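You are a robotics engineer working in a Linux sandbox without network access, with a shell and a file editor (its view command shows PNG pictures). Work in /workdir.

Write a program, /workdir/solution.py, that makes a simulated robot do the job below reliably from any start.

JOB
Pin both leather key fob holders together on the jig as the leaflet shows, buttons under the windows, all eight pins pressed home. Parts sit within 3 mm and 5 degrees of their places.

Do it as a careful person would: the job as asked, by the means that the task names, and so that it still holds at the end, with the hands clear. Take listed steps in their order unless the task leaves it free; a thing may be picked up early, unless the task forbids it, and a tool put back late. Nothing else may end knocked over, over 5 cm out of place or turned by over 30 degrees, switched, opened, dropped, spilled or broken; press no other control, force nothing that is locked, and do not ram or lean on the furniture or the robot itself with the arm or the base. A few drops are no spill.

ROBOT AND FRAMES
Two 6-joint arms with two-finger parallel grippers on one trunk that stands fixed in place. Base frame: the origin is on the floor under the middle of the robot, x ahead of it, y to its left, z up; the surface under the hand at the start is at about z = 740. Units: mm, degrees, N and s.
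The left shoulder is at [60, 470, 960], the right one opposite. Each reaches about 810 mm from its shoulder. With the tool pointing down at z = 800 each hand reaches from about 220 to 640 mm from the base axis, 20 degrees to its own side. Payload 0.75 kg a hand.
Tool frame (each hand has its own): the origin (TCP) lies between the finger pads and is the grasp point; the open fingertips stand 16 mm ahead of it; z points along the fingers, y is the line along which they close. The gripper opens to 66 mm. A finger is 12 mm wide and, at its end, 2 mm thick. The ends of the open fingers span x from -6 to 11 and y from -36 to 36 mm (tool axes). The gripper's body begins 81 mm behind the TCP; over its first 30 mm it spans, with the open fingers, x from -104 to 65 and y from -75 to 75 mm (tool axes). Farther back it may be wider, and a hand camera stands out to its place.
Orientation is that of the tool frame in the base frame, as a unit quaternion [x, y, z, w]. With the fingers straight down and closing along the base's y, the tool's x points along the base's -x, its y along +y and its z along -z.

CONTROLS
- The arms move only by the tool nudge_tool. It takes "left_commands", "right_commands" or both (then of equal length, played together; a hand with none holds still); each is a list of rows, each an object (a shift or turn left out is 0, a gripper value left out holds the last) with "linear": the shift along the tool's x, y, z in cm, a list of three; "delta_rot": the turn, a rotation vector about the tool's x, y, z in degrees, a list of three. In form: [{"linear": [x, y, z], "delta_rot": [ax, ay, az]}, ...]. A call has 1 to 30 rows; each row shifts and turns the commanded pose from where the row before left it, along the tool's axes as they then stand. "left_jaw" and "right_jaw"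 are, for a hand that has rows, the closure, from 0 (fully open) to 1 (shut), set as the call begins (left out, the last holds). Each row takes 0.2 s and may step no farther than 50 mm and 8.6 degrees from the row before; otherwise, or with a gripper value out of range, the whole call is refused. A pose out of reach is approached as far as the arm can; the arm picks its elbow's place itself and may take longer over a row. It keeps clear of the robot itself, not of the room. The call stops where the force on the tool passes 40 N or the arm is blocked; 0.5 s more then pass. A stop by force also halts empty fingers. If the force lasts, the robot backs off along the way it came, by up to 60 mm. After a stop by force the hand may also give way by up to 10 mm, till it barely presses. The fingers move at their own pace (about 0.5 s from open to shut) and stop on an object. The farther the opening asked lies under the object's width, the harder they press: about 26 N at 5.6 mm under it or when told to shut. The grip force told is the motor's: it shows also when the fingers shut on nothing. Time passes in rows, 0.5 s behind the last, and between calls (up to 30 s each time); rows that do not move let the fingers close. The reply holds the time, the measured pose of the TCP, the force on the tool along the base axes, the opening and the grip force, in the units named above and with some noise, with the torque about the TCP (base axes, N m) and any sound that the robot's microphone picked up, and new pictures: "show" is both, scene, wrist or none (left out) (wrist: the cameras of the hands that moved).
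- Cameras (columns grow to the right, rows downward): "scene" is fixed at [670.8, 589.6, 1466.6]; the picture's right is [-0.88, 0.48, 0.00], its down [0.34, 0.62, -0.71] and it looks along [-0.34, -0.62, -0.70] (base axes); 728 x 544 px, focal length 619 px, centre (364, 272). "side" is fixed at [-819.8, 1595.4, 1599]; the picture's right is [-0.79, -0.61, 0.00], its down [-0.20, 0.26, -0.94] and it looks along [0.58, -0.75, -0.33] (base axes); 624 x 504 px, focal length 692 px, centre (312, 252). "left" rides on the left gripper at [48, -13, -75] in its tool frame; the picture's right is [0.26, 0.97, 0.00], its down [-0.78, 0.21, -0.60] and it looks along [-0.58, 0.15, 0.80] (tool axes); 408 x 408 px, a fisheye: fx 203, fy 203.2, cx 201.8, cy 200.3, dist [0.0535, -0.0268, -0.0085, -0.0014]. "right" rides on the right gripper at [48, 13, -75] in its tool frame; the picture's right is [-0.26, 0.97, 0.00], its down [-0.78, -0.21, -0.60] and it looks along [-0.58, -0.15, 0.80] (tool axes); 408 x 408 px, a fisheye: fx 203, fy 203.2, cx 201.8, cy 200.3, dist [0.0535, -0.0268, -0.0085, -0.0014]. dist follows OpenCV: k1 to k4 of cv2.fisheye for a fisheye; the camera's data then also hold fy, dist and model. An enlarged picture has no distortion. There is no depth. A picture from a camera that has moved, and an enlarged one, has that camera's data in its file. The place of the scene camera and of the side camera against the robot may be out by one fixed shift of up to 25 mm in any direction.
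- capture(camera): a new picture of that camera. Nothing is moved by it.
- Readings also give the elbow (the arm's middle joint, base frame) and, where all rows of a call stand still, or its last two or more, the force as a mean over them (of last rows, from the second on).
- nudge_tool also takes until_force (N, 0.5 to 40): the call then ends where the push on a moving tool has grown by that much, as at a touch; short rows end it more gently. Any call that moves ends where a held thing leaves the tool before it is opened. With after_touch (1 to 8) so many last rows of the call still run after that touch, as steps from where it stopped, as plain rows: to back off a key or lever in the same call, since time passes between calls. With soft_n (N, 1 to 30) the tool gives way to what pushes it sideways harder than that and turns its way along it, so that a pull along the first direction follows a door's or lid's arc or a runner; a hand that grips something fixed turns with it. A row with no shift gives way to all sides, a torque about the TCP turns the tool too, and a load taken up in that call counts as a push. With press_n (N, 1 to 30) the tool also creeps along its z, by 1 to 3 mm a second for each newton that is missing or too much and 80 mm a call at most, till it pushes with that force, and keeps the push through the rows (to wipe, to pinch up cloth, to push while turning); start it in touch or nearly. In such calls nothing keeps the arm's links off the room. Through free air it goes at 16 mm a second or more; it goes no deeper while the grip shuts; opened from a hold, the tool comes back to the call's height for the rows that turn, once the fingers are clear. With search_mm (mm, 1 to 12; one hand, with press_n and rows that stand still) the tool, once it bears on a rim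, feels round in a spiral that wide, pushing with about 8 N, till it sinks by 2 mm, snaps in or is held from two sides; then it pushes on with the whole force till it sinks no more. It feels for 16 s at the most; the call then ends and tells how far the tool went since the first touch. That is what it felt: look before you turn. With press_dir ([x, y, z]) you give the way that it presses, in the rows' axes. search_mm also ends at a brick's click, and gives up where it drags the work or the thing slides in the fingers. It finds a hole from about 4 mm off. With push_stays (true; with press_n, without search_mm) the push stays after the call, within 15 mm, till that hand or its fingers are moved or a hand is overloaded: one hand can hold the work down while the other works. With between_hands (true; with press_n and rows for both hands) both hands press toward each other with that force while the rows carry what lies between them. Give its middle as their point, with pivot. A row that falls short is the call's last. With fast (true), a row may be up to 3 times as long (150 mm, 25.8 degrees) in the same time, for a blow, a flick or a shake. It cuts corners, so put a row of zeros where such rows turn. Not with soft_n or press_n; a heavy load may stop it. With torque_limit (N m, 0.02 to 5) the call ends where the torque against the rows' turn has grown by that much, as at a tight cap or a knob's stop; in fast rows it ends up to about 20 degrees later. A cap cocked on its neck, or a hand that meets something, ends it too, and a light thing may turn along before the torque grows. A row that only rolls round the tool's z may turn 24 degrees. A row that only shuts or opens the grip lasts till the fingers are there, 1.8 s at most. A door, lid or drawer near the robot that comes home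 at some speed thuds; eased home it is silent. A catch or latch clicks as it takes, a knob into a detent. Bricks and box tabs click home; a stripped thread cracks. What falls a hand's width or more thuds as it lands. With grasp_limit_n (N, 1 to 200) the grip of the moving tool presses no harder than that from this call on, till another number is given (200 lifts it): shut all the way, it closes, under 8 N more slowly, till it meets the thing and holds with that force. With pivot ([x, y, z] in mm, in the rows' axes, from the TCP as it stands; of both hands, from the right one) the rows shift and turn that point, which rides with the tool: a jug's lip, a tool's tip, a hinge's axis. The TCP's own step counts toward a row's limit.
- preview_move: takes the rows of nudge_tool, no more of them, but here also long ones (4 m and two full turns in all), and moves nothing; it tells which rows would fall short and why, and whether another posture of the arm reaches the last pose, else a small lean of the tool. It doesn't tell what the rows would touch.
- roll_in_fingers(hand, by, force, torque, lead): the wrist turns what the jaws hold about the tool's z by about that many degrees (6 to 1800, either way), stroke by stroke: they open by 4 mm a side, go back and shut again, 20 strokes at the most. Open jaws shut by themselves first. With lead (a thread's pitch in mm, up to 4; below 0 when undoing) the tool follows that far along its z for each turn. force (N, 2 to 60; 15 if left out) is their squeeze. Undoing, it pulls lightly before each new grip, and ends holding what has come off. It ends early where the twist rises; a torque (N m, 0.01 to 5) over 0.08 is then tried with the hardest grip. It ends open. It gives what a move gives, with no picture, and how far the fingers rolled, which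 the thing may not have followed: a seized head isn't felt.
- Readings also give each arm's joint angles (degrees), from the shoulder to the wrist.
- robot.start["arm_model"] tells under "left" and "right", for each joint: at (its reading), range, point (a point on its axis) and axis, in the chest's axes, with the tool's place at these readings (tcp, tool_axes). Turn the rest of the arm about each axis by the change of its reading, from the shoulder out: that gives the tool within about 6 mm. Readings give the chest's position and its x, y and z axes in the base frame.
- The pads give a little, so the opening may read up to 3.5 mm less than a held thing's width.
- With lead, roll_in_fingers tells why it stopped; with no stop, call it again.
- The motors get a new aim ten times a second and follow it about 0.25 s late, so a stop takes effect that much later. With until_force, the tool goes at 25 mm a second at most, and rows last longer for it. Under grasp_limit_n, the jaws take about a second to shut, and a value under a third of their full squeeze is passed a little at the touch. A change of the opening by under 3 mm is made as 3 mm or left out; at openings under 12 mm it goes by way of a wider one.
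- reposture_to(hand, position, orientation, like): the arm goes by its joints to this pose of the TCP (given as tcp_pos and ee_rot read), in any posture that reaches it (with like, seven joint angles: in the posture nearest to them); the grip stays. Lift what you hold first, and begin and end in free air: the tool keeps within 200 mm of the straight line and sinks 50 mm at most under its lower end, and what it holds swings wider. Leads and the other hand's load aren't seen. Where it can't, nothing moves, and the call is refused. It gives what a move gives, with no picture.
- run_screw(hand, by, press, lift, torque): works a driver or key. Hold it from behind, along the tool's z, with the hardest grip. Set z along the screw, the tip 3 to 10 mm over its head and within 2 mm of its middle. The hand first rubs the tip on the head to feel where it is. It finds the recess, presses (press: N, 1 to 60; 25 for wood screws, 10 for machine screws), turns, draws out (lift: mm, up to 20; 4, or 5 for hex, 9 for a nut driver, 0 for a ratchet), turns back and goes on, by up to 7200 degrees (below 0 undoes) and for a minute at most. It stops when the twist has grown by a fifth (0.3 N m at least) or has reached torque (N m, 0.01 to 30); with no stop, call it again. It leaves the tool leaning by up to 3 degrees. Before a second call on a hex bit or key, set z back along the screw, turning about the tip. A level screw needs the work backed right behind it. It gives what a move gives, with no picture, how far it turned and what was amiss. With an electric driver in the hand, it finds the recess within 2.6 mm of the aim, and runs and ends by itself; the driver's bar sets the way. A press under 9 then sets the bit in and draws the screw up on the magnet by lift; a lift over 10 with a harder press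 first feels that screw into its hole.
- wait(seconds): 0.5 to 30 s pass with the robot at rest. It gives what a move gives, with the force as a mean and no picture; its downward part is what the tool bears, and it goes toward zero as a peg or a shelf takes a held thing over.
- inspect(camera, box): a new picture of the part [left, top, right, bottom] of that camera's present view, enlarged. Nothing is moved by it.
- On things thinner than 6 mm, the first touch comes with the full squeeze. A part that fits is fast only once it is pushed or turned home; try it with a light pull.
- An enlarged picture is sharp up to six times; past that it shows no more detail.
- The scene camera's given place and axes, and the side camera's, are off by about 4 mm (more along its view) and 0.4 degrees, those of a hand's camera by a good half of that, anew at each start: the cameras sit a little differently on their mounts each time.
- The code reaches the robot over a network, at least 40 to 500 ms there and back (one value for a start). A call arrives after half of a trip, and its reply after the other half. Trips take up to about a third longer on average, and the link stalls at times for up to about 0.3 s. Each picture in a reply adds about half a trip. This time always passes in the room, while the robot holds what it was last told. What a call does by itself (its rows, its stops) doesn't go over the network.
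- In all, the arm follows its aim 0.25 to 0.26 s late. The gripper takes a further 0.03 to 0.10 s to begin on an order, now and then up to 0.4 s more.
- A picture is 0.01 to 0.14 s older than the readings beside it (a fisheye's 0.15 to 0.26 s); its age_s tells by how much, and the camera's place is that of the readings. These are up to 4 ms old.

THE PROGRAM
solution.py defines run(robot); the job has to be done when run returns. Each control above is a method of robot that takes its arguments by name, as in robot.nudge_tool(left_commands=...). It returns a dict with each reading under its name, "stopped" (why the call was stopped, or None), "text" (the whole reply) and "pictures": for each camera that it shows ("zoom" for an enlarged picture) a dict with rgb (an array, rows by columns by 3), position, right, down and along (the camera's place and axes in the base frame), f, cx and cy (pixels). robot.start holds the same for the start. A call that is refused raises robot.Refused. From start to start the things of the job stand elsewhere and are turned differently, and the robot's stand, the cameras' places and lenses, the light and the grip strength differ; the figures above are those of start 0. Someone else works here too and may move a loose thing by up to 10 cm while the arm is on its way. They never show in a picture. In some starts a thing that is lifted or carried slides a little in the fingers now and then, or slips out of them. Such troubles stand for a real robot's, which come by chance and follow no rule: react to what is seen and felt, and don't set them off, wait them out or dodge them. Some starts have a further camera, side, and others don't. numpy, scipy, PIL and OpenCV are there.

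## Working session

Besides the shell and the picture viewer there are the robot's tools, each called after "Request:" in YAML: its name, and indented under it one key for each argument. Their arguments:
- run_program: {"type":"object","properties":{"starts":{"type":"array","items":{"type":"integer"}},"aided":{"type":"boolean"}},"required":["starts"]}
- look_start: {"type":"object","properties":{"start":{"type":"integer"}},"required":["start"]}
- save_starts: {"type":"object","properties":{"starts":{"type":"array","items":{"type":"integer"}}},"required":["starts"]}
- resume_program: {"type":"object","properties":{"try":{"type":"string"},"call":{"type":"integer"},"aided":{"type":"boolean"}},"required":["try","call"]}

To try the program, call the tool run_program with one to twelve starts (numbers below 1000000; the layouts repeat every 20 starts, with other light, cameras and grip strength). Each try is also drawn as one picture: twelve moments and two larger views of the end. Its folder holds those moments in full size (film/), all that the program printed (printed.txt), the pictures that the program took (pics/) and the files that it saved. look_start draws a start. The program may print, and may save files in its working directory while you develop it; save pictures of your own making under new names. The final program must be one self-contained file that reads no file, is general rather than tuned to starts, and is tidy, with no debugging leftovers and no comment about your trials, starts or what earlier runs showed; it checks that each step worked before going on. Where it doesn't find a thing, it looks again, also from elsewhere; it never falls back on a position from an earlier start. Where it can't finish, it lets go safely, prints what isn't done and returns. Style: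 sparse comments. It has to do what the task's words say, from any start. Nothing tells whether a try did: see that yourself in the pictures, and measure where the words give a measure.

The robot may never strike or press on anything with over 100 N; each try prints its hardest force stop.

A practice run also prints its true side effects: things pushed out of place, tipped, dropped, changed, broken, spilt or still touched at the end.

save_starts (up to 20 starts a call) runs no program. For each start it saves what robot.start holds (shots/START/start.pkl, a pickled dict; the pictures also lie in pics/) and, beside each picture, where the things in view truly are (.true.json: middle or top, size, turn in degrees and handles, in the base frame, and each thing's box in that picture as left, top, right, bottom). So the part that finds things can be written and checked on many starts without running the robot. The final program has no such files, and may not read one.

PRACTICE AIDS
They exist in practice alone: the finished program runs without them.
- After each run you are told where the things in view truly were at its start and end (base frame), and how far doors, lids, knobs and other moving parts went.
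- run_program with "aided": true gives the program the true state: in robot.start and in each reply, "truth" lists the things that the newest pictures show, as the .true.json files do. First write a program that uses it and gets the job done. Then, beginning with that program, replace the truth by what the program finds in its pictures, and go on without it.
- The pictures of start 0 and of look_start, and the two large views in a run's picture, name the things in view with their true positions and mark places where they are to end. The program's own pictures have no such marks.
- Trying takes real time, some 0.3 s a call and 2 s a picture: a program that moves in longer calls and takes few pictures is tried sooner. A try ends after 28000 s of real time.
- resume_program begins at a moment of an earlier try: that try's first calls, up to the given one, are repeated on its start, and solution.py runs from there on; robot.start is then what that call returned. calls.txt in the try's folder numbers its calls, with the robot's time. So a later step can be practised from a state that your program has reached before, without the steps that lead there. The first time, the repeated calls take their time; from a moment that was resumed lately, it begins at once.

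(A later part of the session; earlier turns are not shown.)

Request:
resume_program:
  try: "runs/019_start0"
  call: 240
  aided: true

```text
start 0: the program ran to its end; ended at 311 s after 2 calls; force stops 0; side effects: none; picture: runs/020_start0/film.png
truly, at the start (base frame, mm): plain shell middle [505.0, 120.0, 763.0], turned 0.0 degrees; car remote middle [557.0, -73.0, 761.0], turned 94.0 degrees; ring welt middle [489.0, 208.0, 761.0], turned 0.0 degrees; window shell middle [505.0, 296.0, 765.0], turned 0.0 degrees; plain shell middle [505.0, -190.0, 763.0], turned 0.0 degrees; car remote middle [363.0, -210.0, 761.0], turned -68.0 degrees; ring welt middle [489.0, -278.0, 761.0], turned 0.0 degrees; window shell middle [505.0, -366.0, 765.0], turned 0.0 degrees; stitching pin middle [293.0, -10.0, 746.0], turned 180.0 degrees; stitching pin middle [301.0, 251.0, 751.0], turned -159.0 degrees; stitching pin middle [580.0, 147.0, 758.0], turned 2.0 degrees; stitching pin middle [297.0, 12.0, 746.0], turned -163.0 degrees; stitching pin middle [541.0, 2.0, 758.0], turned 38.0 degrees; stitching pin middle [369.0, -86.0, 758.0], turned -91.0 degrees; stitching pin middle [605.0, -350.0, 746.0], turned 79.0 degrees; stitching pin middle [287.0, -338.0, 746.0], turned 180.0 degrees
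truly, at the end (base frame, mm): plain shell middle [462.0, 21.0, 783.0], turned 0.0 degrees; car remote middle [557.0, -73.0, 761.0], turned 94.0 degrees; ring welt middle [489.0, 208.0, 761.0], turned 0.0 degrees; window shell middle [505.0, 296.0, 765.0], turned 0.0 degrees; plain shell middle [462.0, -90.0, 783.0], turned 0.0 degrees; car remote middle [363.0, -210.0, 761.0], turned -68.0 degrees; ring welt middle [489.0, -278.0, 761.0], turned 0.0 degrees; window shell middle [505.0, -366.0, 765.0], turned 0.0 degrees; stitching pin middle [293.0, -10.0, 746.0], turned 180.0 degrees; stitching pin middle [300.0, 250.0, 751.0], turned -153.0 degrees; stitching pin middle [580.0, 147.0, 758.0], turned 2.0 degrees; stitching pin middle [297.0, 12.0, 746.0], turned -163.0 degrees; stitching pin middle [542.0, 2.0, 758.0], turned 38.0 degrees; stitching pin middle [369.0, -86.0, 758.0], turned -91.0 degrees; stitching pin middle [605.0, -350.0, 746.0], turned 79.0 degrees; stitching pin middle [287.0, -338.0, 746.0], turned 180.0 degrees
['stopped', 'text', 't', 'left_tcp_pos', 'left_ee_rot', 'left_ft_force', 'left_torque', 'left_finger_gap', 'left_gripper_force', 'left_joint angles', 'left_elbow', 'right_tcp_pos', 'right_ee_rot', 'right_ft_force', 'right_torque', 'right_finger_gap', 'right_gripper_force', 'right_joint angles', 'right_elbow', 'chest position', 'chest axes', '1.88 times; it has an f, cx and cy of its own', 'truth', 'pictures', 'arm_model']
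```

```bash
cd /workdir && wc -l src/*.py dev/*.py && cat src/a_geom.py src/b_model.py
```

```text
   113 src/a_geom.py
   291 src/b_model.py
   281 src/c_vision.py
   277 src/d_arm.py
   222 src/e_bench.py
   100 src/f_plan.py
   141 src/g_job.py
    57 dev/ba.py
    36 dev/base.py
    18 dev/cam.py
    10 dev/dbg.py
    24 dev/e_flat.py
    20 dev/e_id.py
    34 dev/e_move.py
    15 dev/e_move2.py
    17 dev/e_move3.py
     8 dev/e_survey.py
    62 dev/fitfinger.py
    37 dev/fitpin.py
    38 dev/fitrem.py
    93 dev/hooks.py
    28 dev/kin.py
    97 dev/lib0.py
    11 dev/mont.py
    10 dev/plot.py
    11 dev/scene0.py
    13 dev/state.py
  2064 total
"""Pins two leather key fob holders together on their jig.

Millimetres and degrees throughout. The arms' readings are only a first guess: every grasp and
every placing is steered by fitting a 3D model of the kit to the hand cameras' pictures.
"""
import functools
import math

import cv2
import numpy as np
from scipy.spatial import ConvexHull
from scipy.spatial.transform import Rotation

UP = np.array([0.0, 0.0, 1.0])


# ---------------------------------------------------------------- geometry

def unit(v):
    v = np.asarray(v, float)
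    return v / (np.linalg.norm(v, axis=-1, keepdims=True) + 1e-12)


def turn(v):
    return cv2.Rodrigues(np.radians(np.asarray(v, float)))[0]


def turn_of(R):
    return np.degrees(Rotation.from_matrix(R).as_rotvec())


def rot_y(a):
    c, s = math.cos(math.radians(a)), math.sin(math.radians(a))
    return np.array([[c, 0, s], [0, 1, 0], [-s, 0, c]])


def rot_z(a):
    c, s = math.cos(math.radians(a)), math.sin(math.radians(a))
    return np.array([[c, -s, 0], [s, c, 0], [0, 0, 1]])


def pose(p=(0, 0, 0), R=np.eye(3)):
    M = np.zeros(np.broadcast_shapes(np.shape(p)[:-1], np.shape(R)[:-2]) + (4, 4))
    M[..., :3, :3], M[..., :3, 3], M[..., 3, 3] = R, p, 1
    return M


def inv(M):
    return pose(-M[:3, :3].T @ M[:3, 3], M[:3, :3].T)


def apply(M, X):
    return np.asarray(X, float) @ M[:3, :3].T + M[:3, 3]


def shifted(M, d):
    return pose(M[..., :3, 3] + d, M[..., :3, :3])


def twist(x, centre):
    """The motion that turns by x[3:] about centre and shifts by x[:3]."""
    R = turn(x[3:])
    return pose(centre + x[:3] - R @ centre, R)


def gap_between(A, B):
    """Shift and turn that lead from pose A to pose B, in base axes."""
    return np.r_[B[:3, 3] - A[:3, 3], turn_of(B[:3, :3] @ A[:3, :3].T)]


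def yaw_of(M):
    return math.degrees(math.atan2(M[1, 0], M[0, 0]))


def lean_of(M):
    return math.degrees(math.acos(np.clip(M[2, 2], -1, 1)))


def wrap(a):
    return (a + 180) % 360 - 180


def frame_along(z):
    z = unit(z)
    x = unit(np.cross(UP, z)) if abs(z[2]) < 0.99 else unit(np.cross([0, 1, 0], z))
    return np.column_stack([x, np.cross(z, x), z])


def outline(a, b, r, z, centre=(0, 0), n=6):
    """A rounded rectangle of half sizes a and b, anticlockwise."""
    pts = []
    for k, (sx, sy) in enumerate(((1, 1), (-1, 1), (-1, -1), (1, -1))):
        for t in (np.linspace(0, 90, n + 1) if r > 0 else [45]):
            t = math.radians(t + 90 * k)
            pts.append([centre[0] + sx * (a - r) + r * math.cos(t), centre[1] + sy * (b - r) + r * math.sin(t), z])
    pts = np.array(pts)
    return pts[np.linalg.norm(pts - np.roll(pts, 1, 0), axis=1) > 1e-6]


def ring(r, z, centre=(0, 0), n=24):
    t = np.arange(n) * 2 * np.pi / n
    return np.column_stack([centre[0] + r * np.cos(t), centre[1] + r * np.sin(t), np.full(n, float(z))])


def along_loop(loop, step):
    """Evenly spaced points on a closed line, and its direction at each."""
    seg = np.roll(loop, -1, 0) - loop
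    length = np.linalg.norm(seg, axis=1)
    ends = np.r_[0, np.cumsum(length)]
    n = max(8, int(round(ends[-1] / step)))
    s = (np.arange(n) + 0.5) * ends[-1] / n
    i = np.searchsorted(ends, s) - 1
    return loop[i] + seg[i] * ((s - ends[i]) / length[i])[:, None], unit(seg[i])


# ---------------------------------------------------------------- the kit's shapes

# Colours as a share of the board's.
COLOURS = {
    "board": (1, 1, 1), "table": (.5, .6, .52), "wood": (.78, .6, .42), "ply": (.7, .55, .35),
    "nest": (.7, .72, .77), "label": (.33, .4, .55), "tan": (1, .76, .49), "green": (.28, .41, .31),
    "brown": (.6, .42, .33), "rack": (.97, .72, .48), "black": (.2, .2, .2), "blue": (.26, .33, .5),
    "red": (1.15, .4, .3), "white": (1.25, 1.25, 1.25), "brass": (.8, .6, .24), "steel": (.85, .85, .85),
    "finger": (.15, .15, .15), "paper": (1.35, 1.3, 1.2)}
LOG_COLOUR = {name: np.log(c) for name, c in COLOURS.items()}

TABLE_Z, BOARD_Z, NEST_Z, NEST_Y = 740.0, 752.0, 784.0, 56.0
BOARD_X, BOARD_Y = (-165.0, 115.0), 380.0
HOLES = [(x, y) for x in (36.5, -36.5) for y in (21.5, -21.5)]
FLANGE, WELT = 2.5, 5.0
LAYERS = {"plain shell": 0.0, "remote": 6.9, "welt": FLANGE, "window shell": FLANGE + WELT}
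LEATHER = {1: "tan", -1: "green"}
REMOTE = {1: "black", -1: "blue"}
PIN_RADIUS, PIN_TOP, PIN_COLLAR, PIN_TIP = 6.1, 6.5, -16.0, -34.5
PAD = np.array([3.5, 0.0, 16.0])  # middle of the fingertips' ends, in tool axes


def planes_of(points):
    eq = ConvexHull(points).equations
    eq = eq[np.unique(np.round(eq, 3) + 0.0, axis=0, return_index=True)[1]]
    return eq[:, :3], -eq[:, 3]


def prism(a, b, r, z0, z1, centre=(0, 0)):
    return np.vstack([outline(a, b, r, z0, centre, 3), outline(a, b, r, z1, centre, 3)])


class Solid:
    """A convex piece, perhaps with a convex pocket. A smooth one is seen by its silhouette."""

    def __init__(self, points, colour, pocket=None, smooth=False):
        self.points, self.colour, self.smooth = np.array(points, float), colour, smooth
        self.normals, self.offsets = planes_of(self.points)
        self.pocket = None if pocket is None else planes_of(pocket)
        self.centre = (self.points.min(0) + self.points.max(0)) / 2
        self.radius = np.linalg.norm(self.points - self.centre, axis=1).max()

    def hit(self, origin, rays):
        """Distance along each ray to this solid (inf for a miss) and the normal there."""
        near, far, face, _ = clip_rays(self.normals, self.offsets, origin, rays)
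        normal = self.normals[face]
        if self.pocket is not None:
            p_near, p_far, _, p_face = clip_rays(*self.pocket, origin, rays)
            inside = (p_near < near) & (p_far > near)
            near = np.where(inside, p_far, near)
            normal = np.where(inside[:, None], -self.pocket[0][p_face], normal)
        return np.where((near < far) & (near > 0), near, np.inf), normal


def clip_rays(normals, offsets, origin, rays):
    slope = rays @ normals.T
    slope[np.abs(slope) < 1e-9] = 1e-9
    t = (offsets - normals @ origin) / slope
    entering, leaving = np.where(slope < 0, t, -np.inf), np.where(slope > 0, t, np.inf)
    i, j, rows = entering.argmax(1), leaving.argmin(1), np.arange(len(rays))
    return entering[rows, i], leaving[rows, j], i, j


class Shape:
    """Solids, and the lines on them that show as edges. A line with an ink encloses a flat mark.

    The bulk, where given, is what the hands keep off in place of the solids.
    """

    def __init__(self):
        self.solids, self.lines, self.bulk = [], [], None

    def add(self, solid):
        self.solids.append(solid)
        return self

    def line(self, loop, ink=None, step=1.0):
        points, directions = along_loop(loop, step)
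        self.lines.append((points, directions, ink, np.linalg.norm(np.ptp(loop, axis=0))))
        return self

    def block(self, a, b, r, z0, z1, colour, centre=(0, 0), pocket=None, foot=True, step=1.0):
        cut = None if pocket is None else prism(*pocket[:3], pocket[3], z1 + 1, centre)
        self.add(Solid(prism(a, b, r, z0, z1, centre), colour, cut))
        self.line(outline(a, b, r, z1, centre), step=step)
        if foot:
            self.line(outline(a, b, r, z0, centre), step=step)
        if pocket is not None:
            self.line(outline(*pocket[:3], z1, centre), step=step)
        return self

    def holes(self, places, z, colour, r=1.6):
        for place in places:
            self.line(ring(r, z, place), LOG_COLOUR[colour] - 0.8, 0.5)
        return self


def platform_shape():
    return Shape().add(Solid(box((-300, 205), (-620, 620), (TABLE_Z, 845)), "finger"))


def board_shape():
    middle, half = sum(BOARD_X) / 2, (BOARD_X[1] - BOARD_X[0]) / 2
    s = Shape().add(Solid(prism(700, 900, 0, TABLE_Z - 20, TABLE_Z), "table"))
    s.block(half, BOARD_Y, 0, BOARD_Z - 0.3, BOARD_Z, "board", (middle, 0), foot=False, step=3)
    return s.add(Solid(prism(half, BOARD_Y, 0, TABLE_Z, BOARD_Z - 0.3, (middle, 0)), "ply"))


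def rack_shape():
    s = Shape().block(12, 74, 0, 0, 21.2, "rack", foot=False, step=2)
    return s.holes([(0, y) for y in (-57, -19, 19, 57)], 21.2, "rack", 1.7)


def jig_shape():
    """Its origin lies between the nests, level with their tops."""
    s = Shape().block(60, 100, 0, -32, -28, "black", (-6, 0), step=2)
    s.add(Solid(np.vstack([prism(59, 98, 0, -28, -15.5, (-6, 0)), outline(57.5, 96.5, 0, -14, (-6, 0))]),
                "wood", smooth=True))
    s.line(outline(5.1, 18.2, 0, -13.5, (-56, 0)), LOG_COLOUR["label"])
    for y in (NEST_Y, -NEST_Y):
        s.block(44, 29, 10, -14, 0, "nest", (0, y), (32.8, 21.3, 8, -6.5))
        s.holes([(hx, y + hy) for hx, hy in HOLES], 0, "nest", 1.5)
    return s


def plain_shape(colour):
    s = Shape().block(44, 29, 10, 0, FLANGE, colour, pocket=(29.7, 18.2, 7, -2))
    boss = np.vstack([prism(32.25, 20.75, 8, -4.5, 0), outline(30.75, 19.25, 7, -6, n=3)])
    s.add(Solid(boss, colour, prism(29.7, 18.2, 7, -2, 1)))
    return s.holes(HOLES, FLANGE, colour)


def welt_shape():
    s = Shape().block(44, 29, 10, 0, WELT, "brown", pocket=(29.7, 18.2, 7, -1))
    s.block(8, 7, 3, 0, WELT, "brown", (-48, 0)).holes(HOLES, WELT, "brown")
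    s.bulk = [solid.points for solid in s.solids] + [ring(13, WELT, (-64, 0))]
    return s


def window_shape(colour):
    s = Shape().block(44, 29, 10, 0, FLANGE, colour).holes(HOLES, FLANGE, colour)
    dome = np.vstack([prism(32.25, 20.75, 8, FLANGE, 10), outline(30.25, 18.75, 7, 12, n=3)])
    s.add(Solid(dome, colour, prism(8.1, 13, 4, 0, 13, (14.8, 0))))
    return s.line(outline(8.1, 13, 4, 11.7, (14.8, 0)))


def remote_shape(colour):
    body = [outline(22.1 + 6.9 * math.cos(t), 10.5 + 6.9 * math.cos(t), 0.7 + 6.9 * math.cos(t),
                    side * (2 + 6.9 * math.sin(t)), n=5)
            for side in (1, -1) for t in np.radians(np.linspace(0, 90, 6))]
    s = Shape().add(Solid(np.vstack(body), colour, smooth=True))
    for y, ink in ((5.67, "red"), (-5.67, "white")):
        s.line(outline(5.05, 4.6, 2.4, 9.6, (14.6, y)), LOG_COLOUR[ink], 0.7)
    return s


def pin_shape():
    """Its z runs from the tip to the head, its origin is the middle of the head."""
    s = Shape()
    head = [(4.9, PIN_TOP), (5.8, 5.4), (PIN_RADIUS, 4.5), (PIN_RADIUS, -4.8), (5.7, -5.8), (2.8, -7.7)]
    for colour, profile in (("brass", head), ("brass", [(2.75, -7.7), (2.75, -11.9)]),
                            ("brass", [(2.75, -11.9), (3.85, -13.7), (3.85, PIN_COLLAR)]),
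                            ("steel", [(1.12, PIN_COLLAR), (1.12, -29.7), (0.12, PIN_TIP)])):
        s.add(Solid(np.vstack([ring(r, z, n=20) for r, z in profile]), colour, smooth=True))
    return s


def leaflet_shape():
    """Its origin is the middle of its lower edge."""
    lean = pose(R=rot_y(30))
    s = Shape().add(Solid(apply(lean, box((0, 2), (-218, 218), (0, 291))), "paper"))
    s.line(apply(lean, [[0, -218, 0], [0, 218, 0], [0, 218, 291], [0, -218, 291]]), step=4)
    s.bulk = [apply(lean, box((-12, 2), (-235, 235), (z, z + 8))) for z in range(0, 310, 8)]
    return s


def box(xs, ys, zs):
    return np.array([[x, y, z] for x in xs for y in ys for z in zs], float)


def finger_shape(side):
    """In tool axes, for shut jaws; the first solid is the wedge that grips."""
    def section(back):
        return box((PAD[0] + 5 + 0.2 * back, PAD[0] - 5 - 0.35 * back),
                   (side * (0.1 * back - 0.13), side * (1.5 + 0.455 * back)), [PAD[2] - back])
    s = Shape().add(Solid(np.vstack([section(0), section(62)]), "finger", smooth=True))
    knuckle = [[20 + 11.5 * math.cos(t), side * y, -53 + 11.5 * math.sin(t)] for t in np.arange(10) * np.pi / 5
               for y in (7, 34)]
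    return s.add(Solid(np.vstack([knuckle, box((-29, 27), (side * 6, side * 34), (-48, -80))]), "finger"))


def palm_shape(side):
    s = Shape().add(Solid(box((-24, 27), (-77, 77), (-78, -104)), "finger"))
    s.add(Solid(box((-35, 35), (-35, 35), (-104, -230)), "finger"))
    s.add(Solid([[x, y, z] for y in (-28, 28) for x, z in ((-107, -96), (-122, -124), (-80, -146), (-20, -130),
                                                           (-20, -100))], "finger"))
    return s.add(Solid(box((27, 64), (-13 * side - 13, -13 * side + 13), (-70, -100)), "finger"))


class Body:
    def __init__(self, kind, shape, place, side=0):
        self.kind, self.shape, self.pose, self.side = kind, shape, place, side

    def __str__(self):
        return f"{self.shape.solids[0].colour} {self.kind}"

    @property
    def at(self):
        return self.pose[:3, 3]


def corners_of(body, margin=0.0):
    points = np.vstack([solid.points for solid in body.shape.solids])
    return apply(body.pose, box(*zip(points.min(0) - margin, points.max(0) + margin)))


def surface_of(solids, step=1.5):
    points = []
    for solid in solids:
        for corner in solid.points[ConvexHull(solid.points).simplices]:
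            n = int(np.ptp(corner, axis=0).max() / step) + 1
            a, b = np.triu_indices(n + 1)
            points.append(np.column_stack([a, b - a, n - b]) / n @ corner)
    return np.vstack(points)


# ---------------------------------------------------------------- keeping clear

MARGINS = np.array([1, 2, 3, 5, 8, 12, 18, 26])


@functools.lru_cache(None)
def rind_of(shape):
    points = surface_of(shape.solids)
    return points[np.unique(np.floor(points / 2.5), axis=0, return_index=True)[1]]


@functools.lru_cache(None)
def skin_of(shape):
    """Points over a part of the hand, closer together near the fingertips, each with its margin's number."""
    points = surface_of(shape.solids)
    level = np.searchsorted(MARGINS, np.minimum(0.4 + 0.06 * np.linalg.norm(points - PAD, axis=1), 8))
    cells = np.column_stack([np.floor(points / (1.2 + 1.3 * MARGINS[level])[:, None]), level])
    order = np.argsort(-np.linalg.norm(points - points.mean(0), axis=1))
    keep = order[np.unique(cells[order], axis=0, return_index=True)[1]]
    return points[keep], level[keep]


class Terrain:
    """The height of whatever stands at each place, as it is and grown by a range of margins."""
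    CORNER, SIZE = np.array([0, -700]), (900, 1400)

    def __init__(self, bodies):
        self.height = np.full(self.SIZE, TABLE_Z, np.float32)
        hulls = [apply(b.pose, points) for b in bodies for points in b.shape.bulk or [s.points for s in b.shape.solids]]
        for hull in sorted(hulls, key=lambda h: h[:, 2].max()):
            edge = cv2.convexHull(np.rint((hull[:, :2] - self.CORNER)[:, ::-1]).astype(np.int32))
            cv2.fillConvexPoly(self.height, edge, float(hull[:, 2].max()))

    def grown(self):
        maps = [self.height]
        for step in np.diff(MARGINS, prepend=0):
            maps.append(cv2.dilate(maps[-1], cv2.getStructuringElement(cv2.MORPH_ELLIPSE, (2 * step + 1,) * 2)))
        return np.array(maps[1:])

    def under(self, points, level=None):
        cell = np.clip(np.rint(points[..., :2] - self.CORNER).astype(int), 0, np.array(self.SIZE) - 1)
        i, j = cell[..., 0], cell[..., 1]
        return self.height[i, j] if level is None else self.grown[level, i, j]

    def lowered(self, shape, place):
        """The pose moved up or down till the shape rests on something."""
        points = apply(place, rind_of(shape))
        return shifted(place, (self.under(points) - points[:, 2]).max() * UP)

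    def clearance(self, arm, T, opening, wider=0, load=()):
        """How far the hand at each pose may sink before it comes within its margins of something."""
        parts = [skin_of(body.shape) for body in arm.fingers + [arm.palm]]
        parts.append((np.reshape(load, (-1, 3)), np.full(len(load), 2)))
        points, level = (np.concatenate(a) for a in zip(*parts))
        spread = np.repeat([f.side / 2 for f in arm.fingers] + [0, 0], [len(part[0]) for part in parts])
        opening, gaps = np.broadcast_to(opening, len(T)), [np.zeros(0)]
        for k in range(0, len(T), 200):
            M = T[k:k + 200]
            X = points @ np.swapaxes(M[:, :3, :3], 1, 2) + M[:, None, :3, 3]
            X += np.outer(opening[k:k + 200], spread)[..., None] * M[:, None, :3, 1]
            gaps.append((X[..., 2] - self.under(X, np.minimum(level + wider, 7)) - 0.6 * MARGINS[level]).min(1))
        return np.concatenate(gaps)
```

```bash
cd /workdir && cat src/c_vision.py
```

```text
# ---------------------------------------------------------------- fitting the model to pictures

class View:
    """A picture with its lens, and the camera's pose as read and as it is now believed to be."""

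    def __init__(self, picture):
        self.rgb = np.asarray(picture["rgb"]).astype(np.float32)
        self.size = np.array(self.rgb.shape[1::-1])
        self.focal = np.array([picture["f"], picture.get("fy", picture["f"])], float)
        self.centre = np.array([picture["cx"], picture["cy"]], float)
        self.dist = picture["dist"] if picture.get("model") == "fisheye" else None
        u, _, vt = np.linalg.svd(np.column_stack([picture["right"], picture["down"], picture["along"]]))
        self.read = pose(picture["position"], u @ vt)
        self.pose = self.read.copy()

    def bend(self, angle):
        k, a2 = self.dist, angle * angle
        return angle * (1 + a2 * (k[0] + a2 * (k[1] + a2 * (k[2] + a2 * k[3]))))

    def project(self, X):
        """Pixels of points in the base frame, and whether each is in the picture."""
        X = (np.asarray(X, float) - self.pose[:3, 3]) @ self.pose[:3, :3]
        side = np.hypot(X[..., 0], X[..., 1]) + 1e-9
        angle = np.arctan2(side, X[..., 2])
        capped = np.minimum(angle, 1.3)
        radius = np.tan(capped) if self.dist is None else self.bend(capped)
        uv = X[..., :2] * (radius / side)[..., None] * self.focal + self.centre
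        return uv, (angle < 1.08) & np.all((uv > 3) & (uv < self.size - 3), axis=-1)

    def rays(self, uv):
        """Unit rays through pixels, in the base frame."""
        xy = (np.asarray(uv, float) - self.centre) / self.focal
        radius = np.linalg.norm(xy, axis=-1) + 1e-9
        if self.dist is None:
            angle = np.arctan(radius)
        else:
            table = np.linspace(0, 1.3, 400)
            angle = np.interp(radius, self.bend(table), table)
        d = np.concatenate([xy * (np.sin(angle) / radius)[..., None], np.cos(angle)[..., None]], axis=-1)
        return d @ self.pose[:3, :3].T

    def on_plane(self, uv, z):
        d = self.rays(uv)
        return self.pose[:3, 3] + d * ((z - self.pose[2, 3]) / np.minimum(d[..., 2], -1e-3))[..., None]

    def sample(self, uv):
        uv = (uv - 0.5).astype(np.float32)
        return cv2.remap(self.rgb, uv[..., 0], uv[..., 1], cv2.INTER_LINEAR, borderMode=cv2.BORDER_REPLICATE)


def cast(bodies, origin, rays):
    """What each ray meets first: distance, number of the body, expected log colour."""
    depth, owner, colour = np.full(len(rays), np.inf), np.full(len(rays), -1), np.zeros((len(rays), 3))
    for k, body in enumerate(bodies):
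        R = body.pose[:3, :3]
        o, d = (origin - body.at) @ R, rays @ R
        for solid in body.shape.solids:
            to = solid.centre - o
            i = np.flatnonzero(to @ to - np.maximum(d @ to, 0) ** 2 < solid.radius ** 2)
            if len(i):
                t, normal = solid.hit(o, d[i])
                first = t < depth[i]
                i = i[first]
                depth[i], owner[i] = t[first], k
                shade = 0.0 if solid.smooth else 0.4 * (np.clip(normal[first] @ R[2], 0, 1)[:, None] - 1)
                colour[i] = LOG_COLOUR[solid.colour] + shade
    return depth, owner, colour


def silhouette(solid, eye):
    local = (solid.points - eye) @ frame_along(solid.centre - eye)
    flat = (1000 * local[:, :2] / np.maximum(local[:, 2:], 1)).astype(np.float32)
    return along_loop(solid.points[cv2.convexHull(flat, returnPoints=False)[:, 0]], 0.6)


TONE = np.array([[1 / 3, 1 / 3, 1 / 3], [1, -1, 0], [0, 1, -1]]) / np.array([[0.25], [0.1], [0.1]])


class Edges:
    """Visible edge points of some bodies in a view, each with a search line across it."""

    def __init__(self, view, bodies, scene, reach, spacing=5.0):
        self.view, eye = view, view.pose[:3, 3]
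        X, D, ink, size, who, line = [], [], [], [], [], []
        for body in bodies:
            lines = body.shape.lines + [silhouette(s, apply(inv(body.pose), eye)) + (None, 99)
                                        for s in body.shape.solids if s.smooth]
            for n, (points, directions, mark, extent) in enumerate(lines):
                X.append(apply(body.pose, points))
                D.append(directions @ body.pose[:3, :3].T)
                ink.append(np.broadcast_to(np.nan if mark is None else mark, (len(points), 3)))
                size.append(np.full(len(points), extent))
                who.append(np.full(len(points), scene.index(body)))
                line.append(np.full(len(points), n))
        X, D, ink, size, who, line = (np.concatenate(a) for a in (X, D, ink, size, who, line))
        uv, seen = view.project(X)
        marked = ~np.isnan(ink[:, 0])
        distance = np.linalg.norm(X - eye, axis=1)
        seen &= size * view.focal[0] / distance > 7
        run = np.cumsum(np.minimum(np.linalg.norm(np.diff(uv, axis=0, prepend=uv[:1]), axis=1)
                                   * np.where(marked, 2, 1), spacing) / spacing).astype(int)
        i = np.flatnonzero(seen & (np.diff(run, prepend=-1) > 0))
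        X, D, ink, who, line, uv, marked, distance = (a[i] for a in (X, D, ink, who, line, uv, marked, distance))
        tangent = unit(view.project(X + 0.05 * D)[0] - uv)
        across = np.column_stack([tangent[:, 1], -tangent[:, 0]])
        inward = view.project(X + 0.05 * np.cross(UP, D))[0] - uv
        across[marked & (np.sum(inward * across, 1) < 0)] *= -1
        n = len(X)
        depth, owner, colour = cast(scene, eye, view.rays(np.vstack([uv + 1.5 * across, uv - 1.5 * across])))
        depth, owner = depth.reshape(2, n), owner.reshape(2, n)
        step = np.where(marked[:, None], ink, colour[:n]) - colour[n:]
        slack = 1.5 + 6 * distance / view.focal[0]
        mine = (owner == who) & (np.abs(depth - distance) < np.where(marked, slack, slack + 5))
        keep = mine.any(0) & (depth.min(0) > distance - slack - np.where(marked, 0, 5)) & (owner.min(0) >= 0)
        keep &= np.linalg.norm(step @ TONE.T, axis=1) > 0.5
        self.X, self.uv, self.across, self.tangent = X[keep], uv[keep], across[keep], tangent[keep]
        self.who, self.line, self.marked = who[keep], line[keep], marked[keep]
        self.offsets = np.arange(-reach, reach + 1.0)
        if keep.any():
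            self.measure(step[keep] @ TONE.T)

    def __len__(self):
        return len(self.X)

    def measure(self, expected):
        """How well each place on each search line matches the expected change of colour."""
        t = np.arange(self.offsets[0] - 2, self.offsets[-1] + 3)
        line = self.uv[:, None] + t[None, :, None] * self.across[:, None]
        side = np.where(self.marked, 0.4, 1.2)[:, None, None] * self.tangent[:, None]
        rgb = sum(self.view.sample(line + k * side) for k in (-1, 0, 1)) / 3
        tone = np.log(rgb + 6) @ TONE.T
        change = tone[:, 4:] - tone[:, :-4]
        strength = np.linalg.norm(expected, axis=1)[:, None]
        agree = np.einsum("ntc,nc->nt", change, expected) / strength
        cosine = agree / (np.linalg.norm(change, axis=2) + 1e-6)
        self.score = np.clip(agree / np.maximum(0.6 * strength, 0.8), 0, 1) * np.clip(cosine, 0, 1) ** 2
        slope = np.linalg.norm(rgb[:, 2:] - rgb[:, :-2], axis=2)
        before, middle, after = slope[:, :-2], slope[:, 1:-1], slope[:, 2:]
        peak = (middle >= before) & (middle > after)
        self.places = self.offsets + np.where(peak, 0.5 * (before - after) / np.minimum(before - 2 * middle + after, -1e-6), 0)
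        self.peaks = np.where(peak, self.score, 0)

    def jacobian(self, centre):
        """Pixels across the edge for each mm and degree that the points move about centre."""
        g = np.column_stack([np.sum((self.view.project(self.X + 0.05 * e)[0] - self.uv) * self.across, 1) / 0.05
                             for e in np.eye(3)])
        return np.hstack([g, np.radians(np.cross(self.X - centre, g))])


def search(edges, J, spread, rng):
    """The motion, within the prior's spread, that lays most edge points on matching edges."""
    score, reach = np.vstack([e.score for e in edges]), int(edges[0].offsets[-1])
    pick = rng.permutation(len(J))[:450]
    score, A = score[pick].astype(np.float32), (J[pick] @ spread).astype(np.float32)
    rows = np.arange(len(A))[None]
    mean, root = np.zeros(spread.shape[1]), np.eye(spread.shape[1])
    for _ in range(9):
        width = float(np.clip(0.3 * np.sqrt(np.median(np.sum((A @ root) ** 2, 1))), 0.7, 6))
        field = cv2.GaussianBlur(cv2.dilate(score, np.ones((1, 2 * int(width) + 1))), (0, 1), width)
        field[:, [0, -1]] = field.mean(1, keepdims=True)
        z = mean + rng.standard_normal((700, len(mean))) @ root.T
        index = np.clip(np.rint(z.astype(np.float32) @ A.T), -reach, reach).astype(int) + reach
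        merit = field[rows, index].mean(1) - 0.003 * np.sum(z * z, 1)
        best = z[np.argsort(-merit)[:35]]
        mean, root = best.mean(0), np.linalg.cholesky(1.3 * np.cov(best.T) + 1e-6 * np.eye(len(mean)))
    return mean


class Fit:
    """Outcome of a fit: share of edge points matched, their number, and the pose's information."""

    def __init__(self, share=0.0, count=0, information=None, centre=None):
        self.share, self.count, self.centre = share, count, centre
        self.information = np.zeros((6, 6)) if information is None else information


def fit(views, bodies, scene, centre, spread, move, rounds=3):
    """Finds the motion of the bodies against the views; move(M) carries out each step of it.

    The columns of spread are one standard deviation of the motion (shift, turn about centre).
    """
    rng = np.random.default_rng(0)
    total, result = np.zeros(spread.shape[1]), Fit()
    for k in range(rounds):
        reach = 5
        if k < rounds - 1:
            probe = [Edges(v, bodies, scene, 1, 15) for v in views]
            wander = [np.linalg.norm(e.jacobian(centre) @ spread, axis=1) for e in probe if len(e)]
            if not wander:
                return Fit()
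            reach = int(np.clip(2.5 * np.percentile(np.concatenate(wander), 80) / 4 ** k, 5, 90))
        edges = [e for e in (Edges(v, bodies, scene, reach) for v in views) if len(e)]
        if sum(map(len, edges)) < 8:
            return Fit()
        J = np.vstack([e.jacobian(centre) for e in edges])
        places, peaks = np.vstack([e.places for e in edges]), np.vstack([e.peaks for e in edges])
        A, rows = J @ spread, np.arange(len(J))
        z = search(edges, J, spread / 4 ** k, rng) / 4 ** k if reach > 6 else np.zeros(len(total))
        for width in (3, 2.5, 2, 1.5, 1.2, 1, 1):
            miss = places - (A @ z)[:, None]
            liking = peaks / (1 + (miss / width) ** 2) ** 2
            j = liking.argmax(1)
            w = 0.3 * liking[rows, j]
            z = np.linalg.solve((A.T * w) @ A + np.eye(len(z)), (A.T * w) @ places[rows, j] - total)
        total += z
        move(twist(spread @ z, centre))
        matched = (np.abs(miss[rows, j]) < 1.5) & (peaks[rows, j] > 0.25)
        result = Fit(matched.mean(), int(matched.sum()), (J.T * w) @ J, centre)
    return result


def spread_of(shift, angle):
    return np.diag(np.r_[np.broadcast_to(shift, 3), np.broadcast_to(angle, 3)].astype(float))


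def fit_camera(views, bodies, scene, centre, spread, rounds=3, riders=()):
    """Moves the views, and the bodies that ride with them, until they see the bodies where they are."""
    def move(M):
        for thing in (*views, *riders):
            thing.pose = inv(M) @ thing.pose
    return fit(views, bodies, scene, centre, spread, move, rounds)


def fit_body(views, body, scene, spread, rounds=3, centre=None):
    def move(M):
        body.pose = M @ body.pose
    others = [b for b in scene if b is not body]
    return fit(views, [body], others + [body], body.at.copy() if centre is None else centre, spread, move, rounds)


def board_colour(view, scene):
    """The log colour of the board in this picture, which everything else is judged against."""
    uv = (np.mgrid[0:1:40j, 0:1:40j].reshape(2, -1).T * 0.9 + 0.05) * view.size
    colour = cast(scene, view.pose[:3, 3], view.rays(uv))[2]
    seen = np.log(view.sample(uv[None])[0] + 6) - colour
    on_board = np.all(np.abs(colour) < 0.01, axis=1) & view.project(view.pose[:3, 3] + view.rays(uv))[1]
    return np.median(seen[on_board] if on_board.sum() > 20 else seen, axis=0)


def spot(view, body, scene, low, high):
    """Poses between two corners on the bench where the picture has the body's colour in the body's form."""
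    cell, solid = 1.5, body.shape.solids[0]
    level = body.at[2] + solid.centre[2] * body.pose[2, 2]
    x, y = np.meshgrid(np.arange(low[0], high[0], cell), np.arange(low[1], high[1], cell), indexing="ij")
    uv, seen = view.project(np.stack([x, y, np.full(x.shape, level)], -1))
    off = np.log(view.sample(uv) + 6) - board_colour(view, scene) - LOG_COLOUR[solid.colour]
    yellower = off[..., 1] - off[..., 2]
    if solid.colour == "brass":
        yellower = np.minimum(yellower - 0.1, 0)
    unlike = (off.mean(-1) / 0.6) ** 2 + ((off[..., 0] - off[..., 1]) / 0.2) ** 2 + (yellower / 0.25) ** 2
    likeness = (np.exp(-unlike / 2) * seen).astype(np.float32)
    for known in scene:
        if known.kind == "pin" or known.kind in LAYERS:
            cover = np.zeros(x.shape, np.uint8)
            for part in known.shape.solids:
                rays = apply(known.pose, part.points) - view.pose[:3, 3]
                on_level = view.pose[:2, 3] + rays[:, :2] * (level - view.pose[2, 3]) / np.minimum(rays[:, 2:], -1)
                cv2.fillConvexPoly(cover, cv2.convexHull(((on_level - low)[:, ::-1] / cell).astype(np.int32)), 1)
            likeness[cv2.dilate(cover, np.ones((5, 5))) > 0] *= 0 if known.kind == body.kind else 0.6

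    n = int(np.linalg.norm(solid.points, axis=1).max() / cell) + 12
    grid = np.mgrid[-n:n + 1, -n:n + 1, 0:1].reshape(3, -1).T * cell
    scores, yaws = [], np.arange(0, 360, 15)
    for yaw in yaws:
        turned = Body(body.kind, body.shape, pose(R=rot_z(yaw) @ body.pose[:3, :3]))
        _, owner, colour = cast([turned], 1000 * UP, unit(grid - 1000 * UP))
        hue = colour - LOG_COLOUR[solid.colour]
        inside = ((owner == 0) & (np.ptp(hue, axis=1) < 0.01)).reshape(2 * n + 1, -1).astype(np.float32)
        around = cv2.dilate(inside, np.ones((9, 9))) - cv2.dilate(inside, np.ones((3, 3)))
        scores.append(cv2.filter2D(likeness, -1, inside / inside.sum() - around / around.sum()))
    best = np.max(scores, axis=0)
    if solid.colour == "brass":
        too_wide = cv2.blur(likeness, (25, 25)) > 0.3
        best[cv2.dilate(too_wide.astype(np.uint8), np.ones((31, 31))) > 0] *= 0.3
    while best.max() > 0.18:
        i, j = np.unravel_index(best.argmax(), best.shape)
        yaw = yaws[np.argmax([s[i, j] for s in scores])]
        yield pose([x[i, j], y[i, j], body.at[2]], rot_z(yaw) @ body.pose[:3, :3])
        best[np.hypot(x - x[i, j], y - y[i, j]) < 0.6 * solid.radius + 5] = 0
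```

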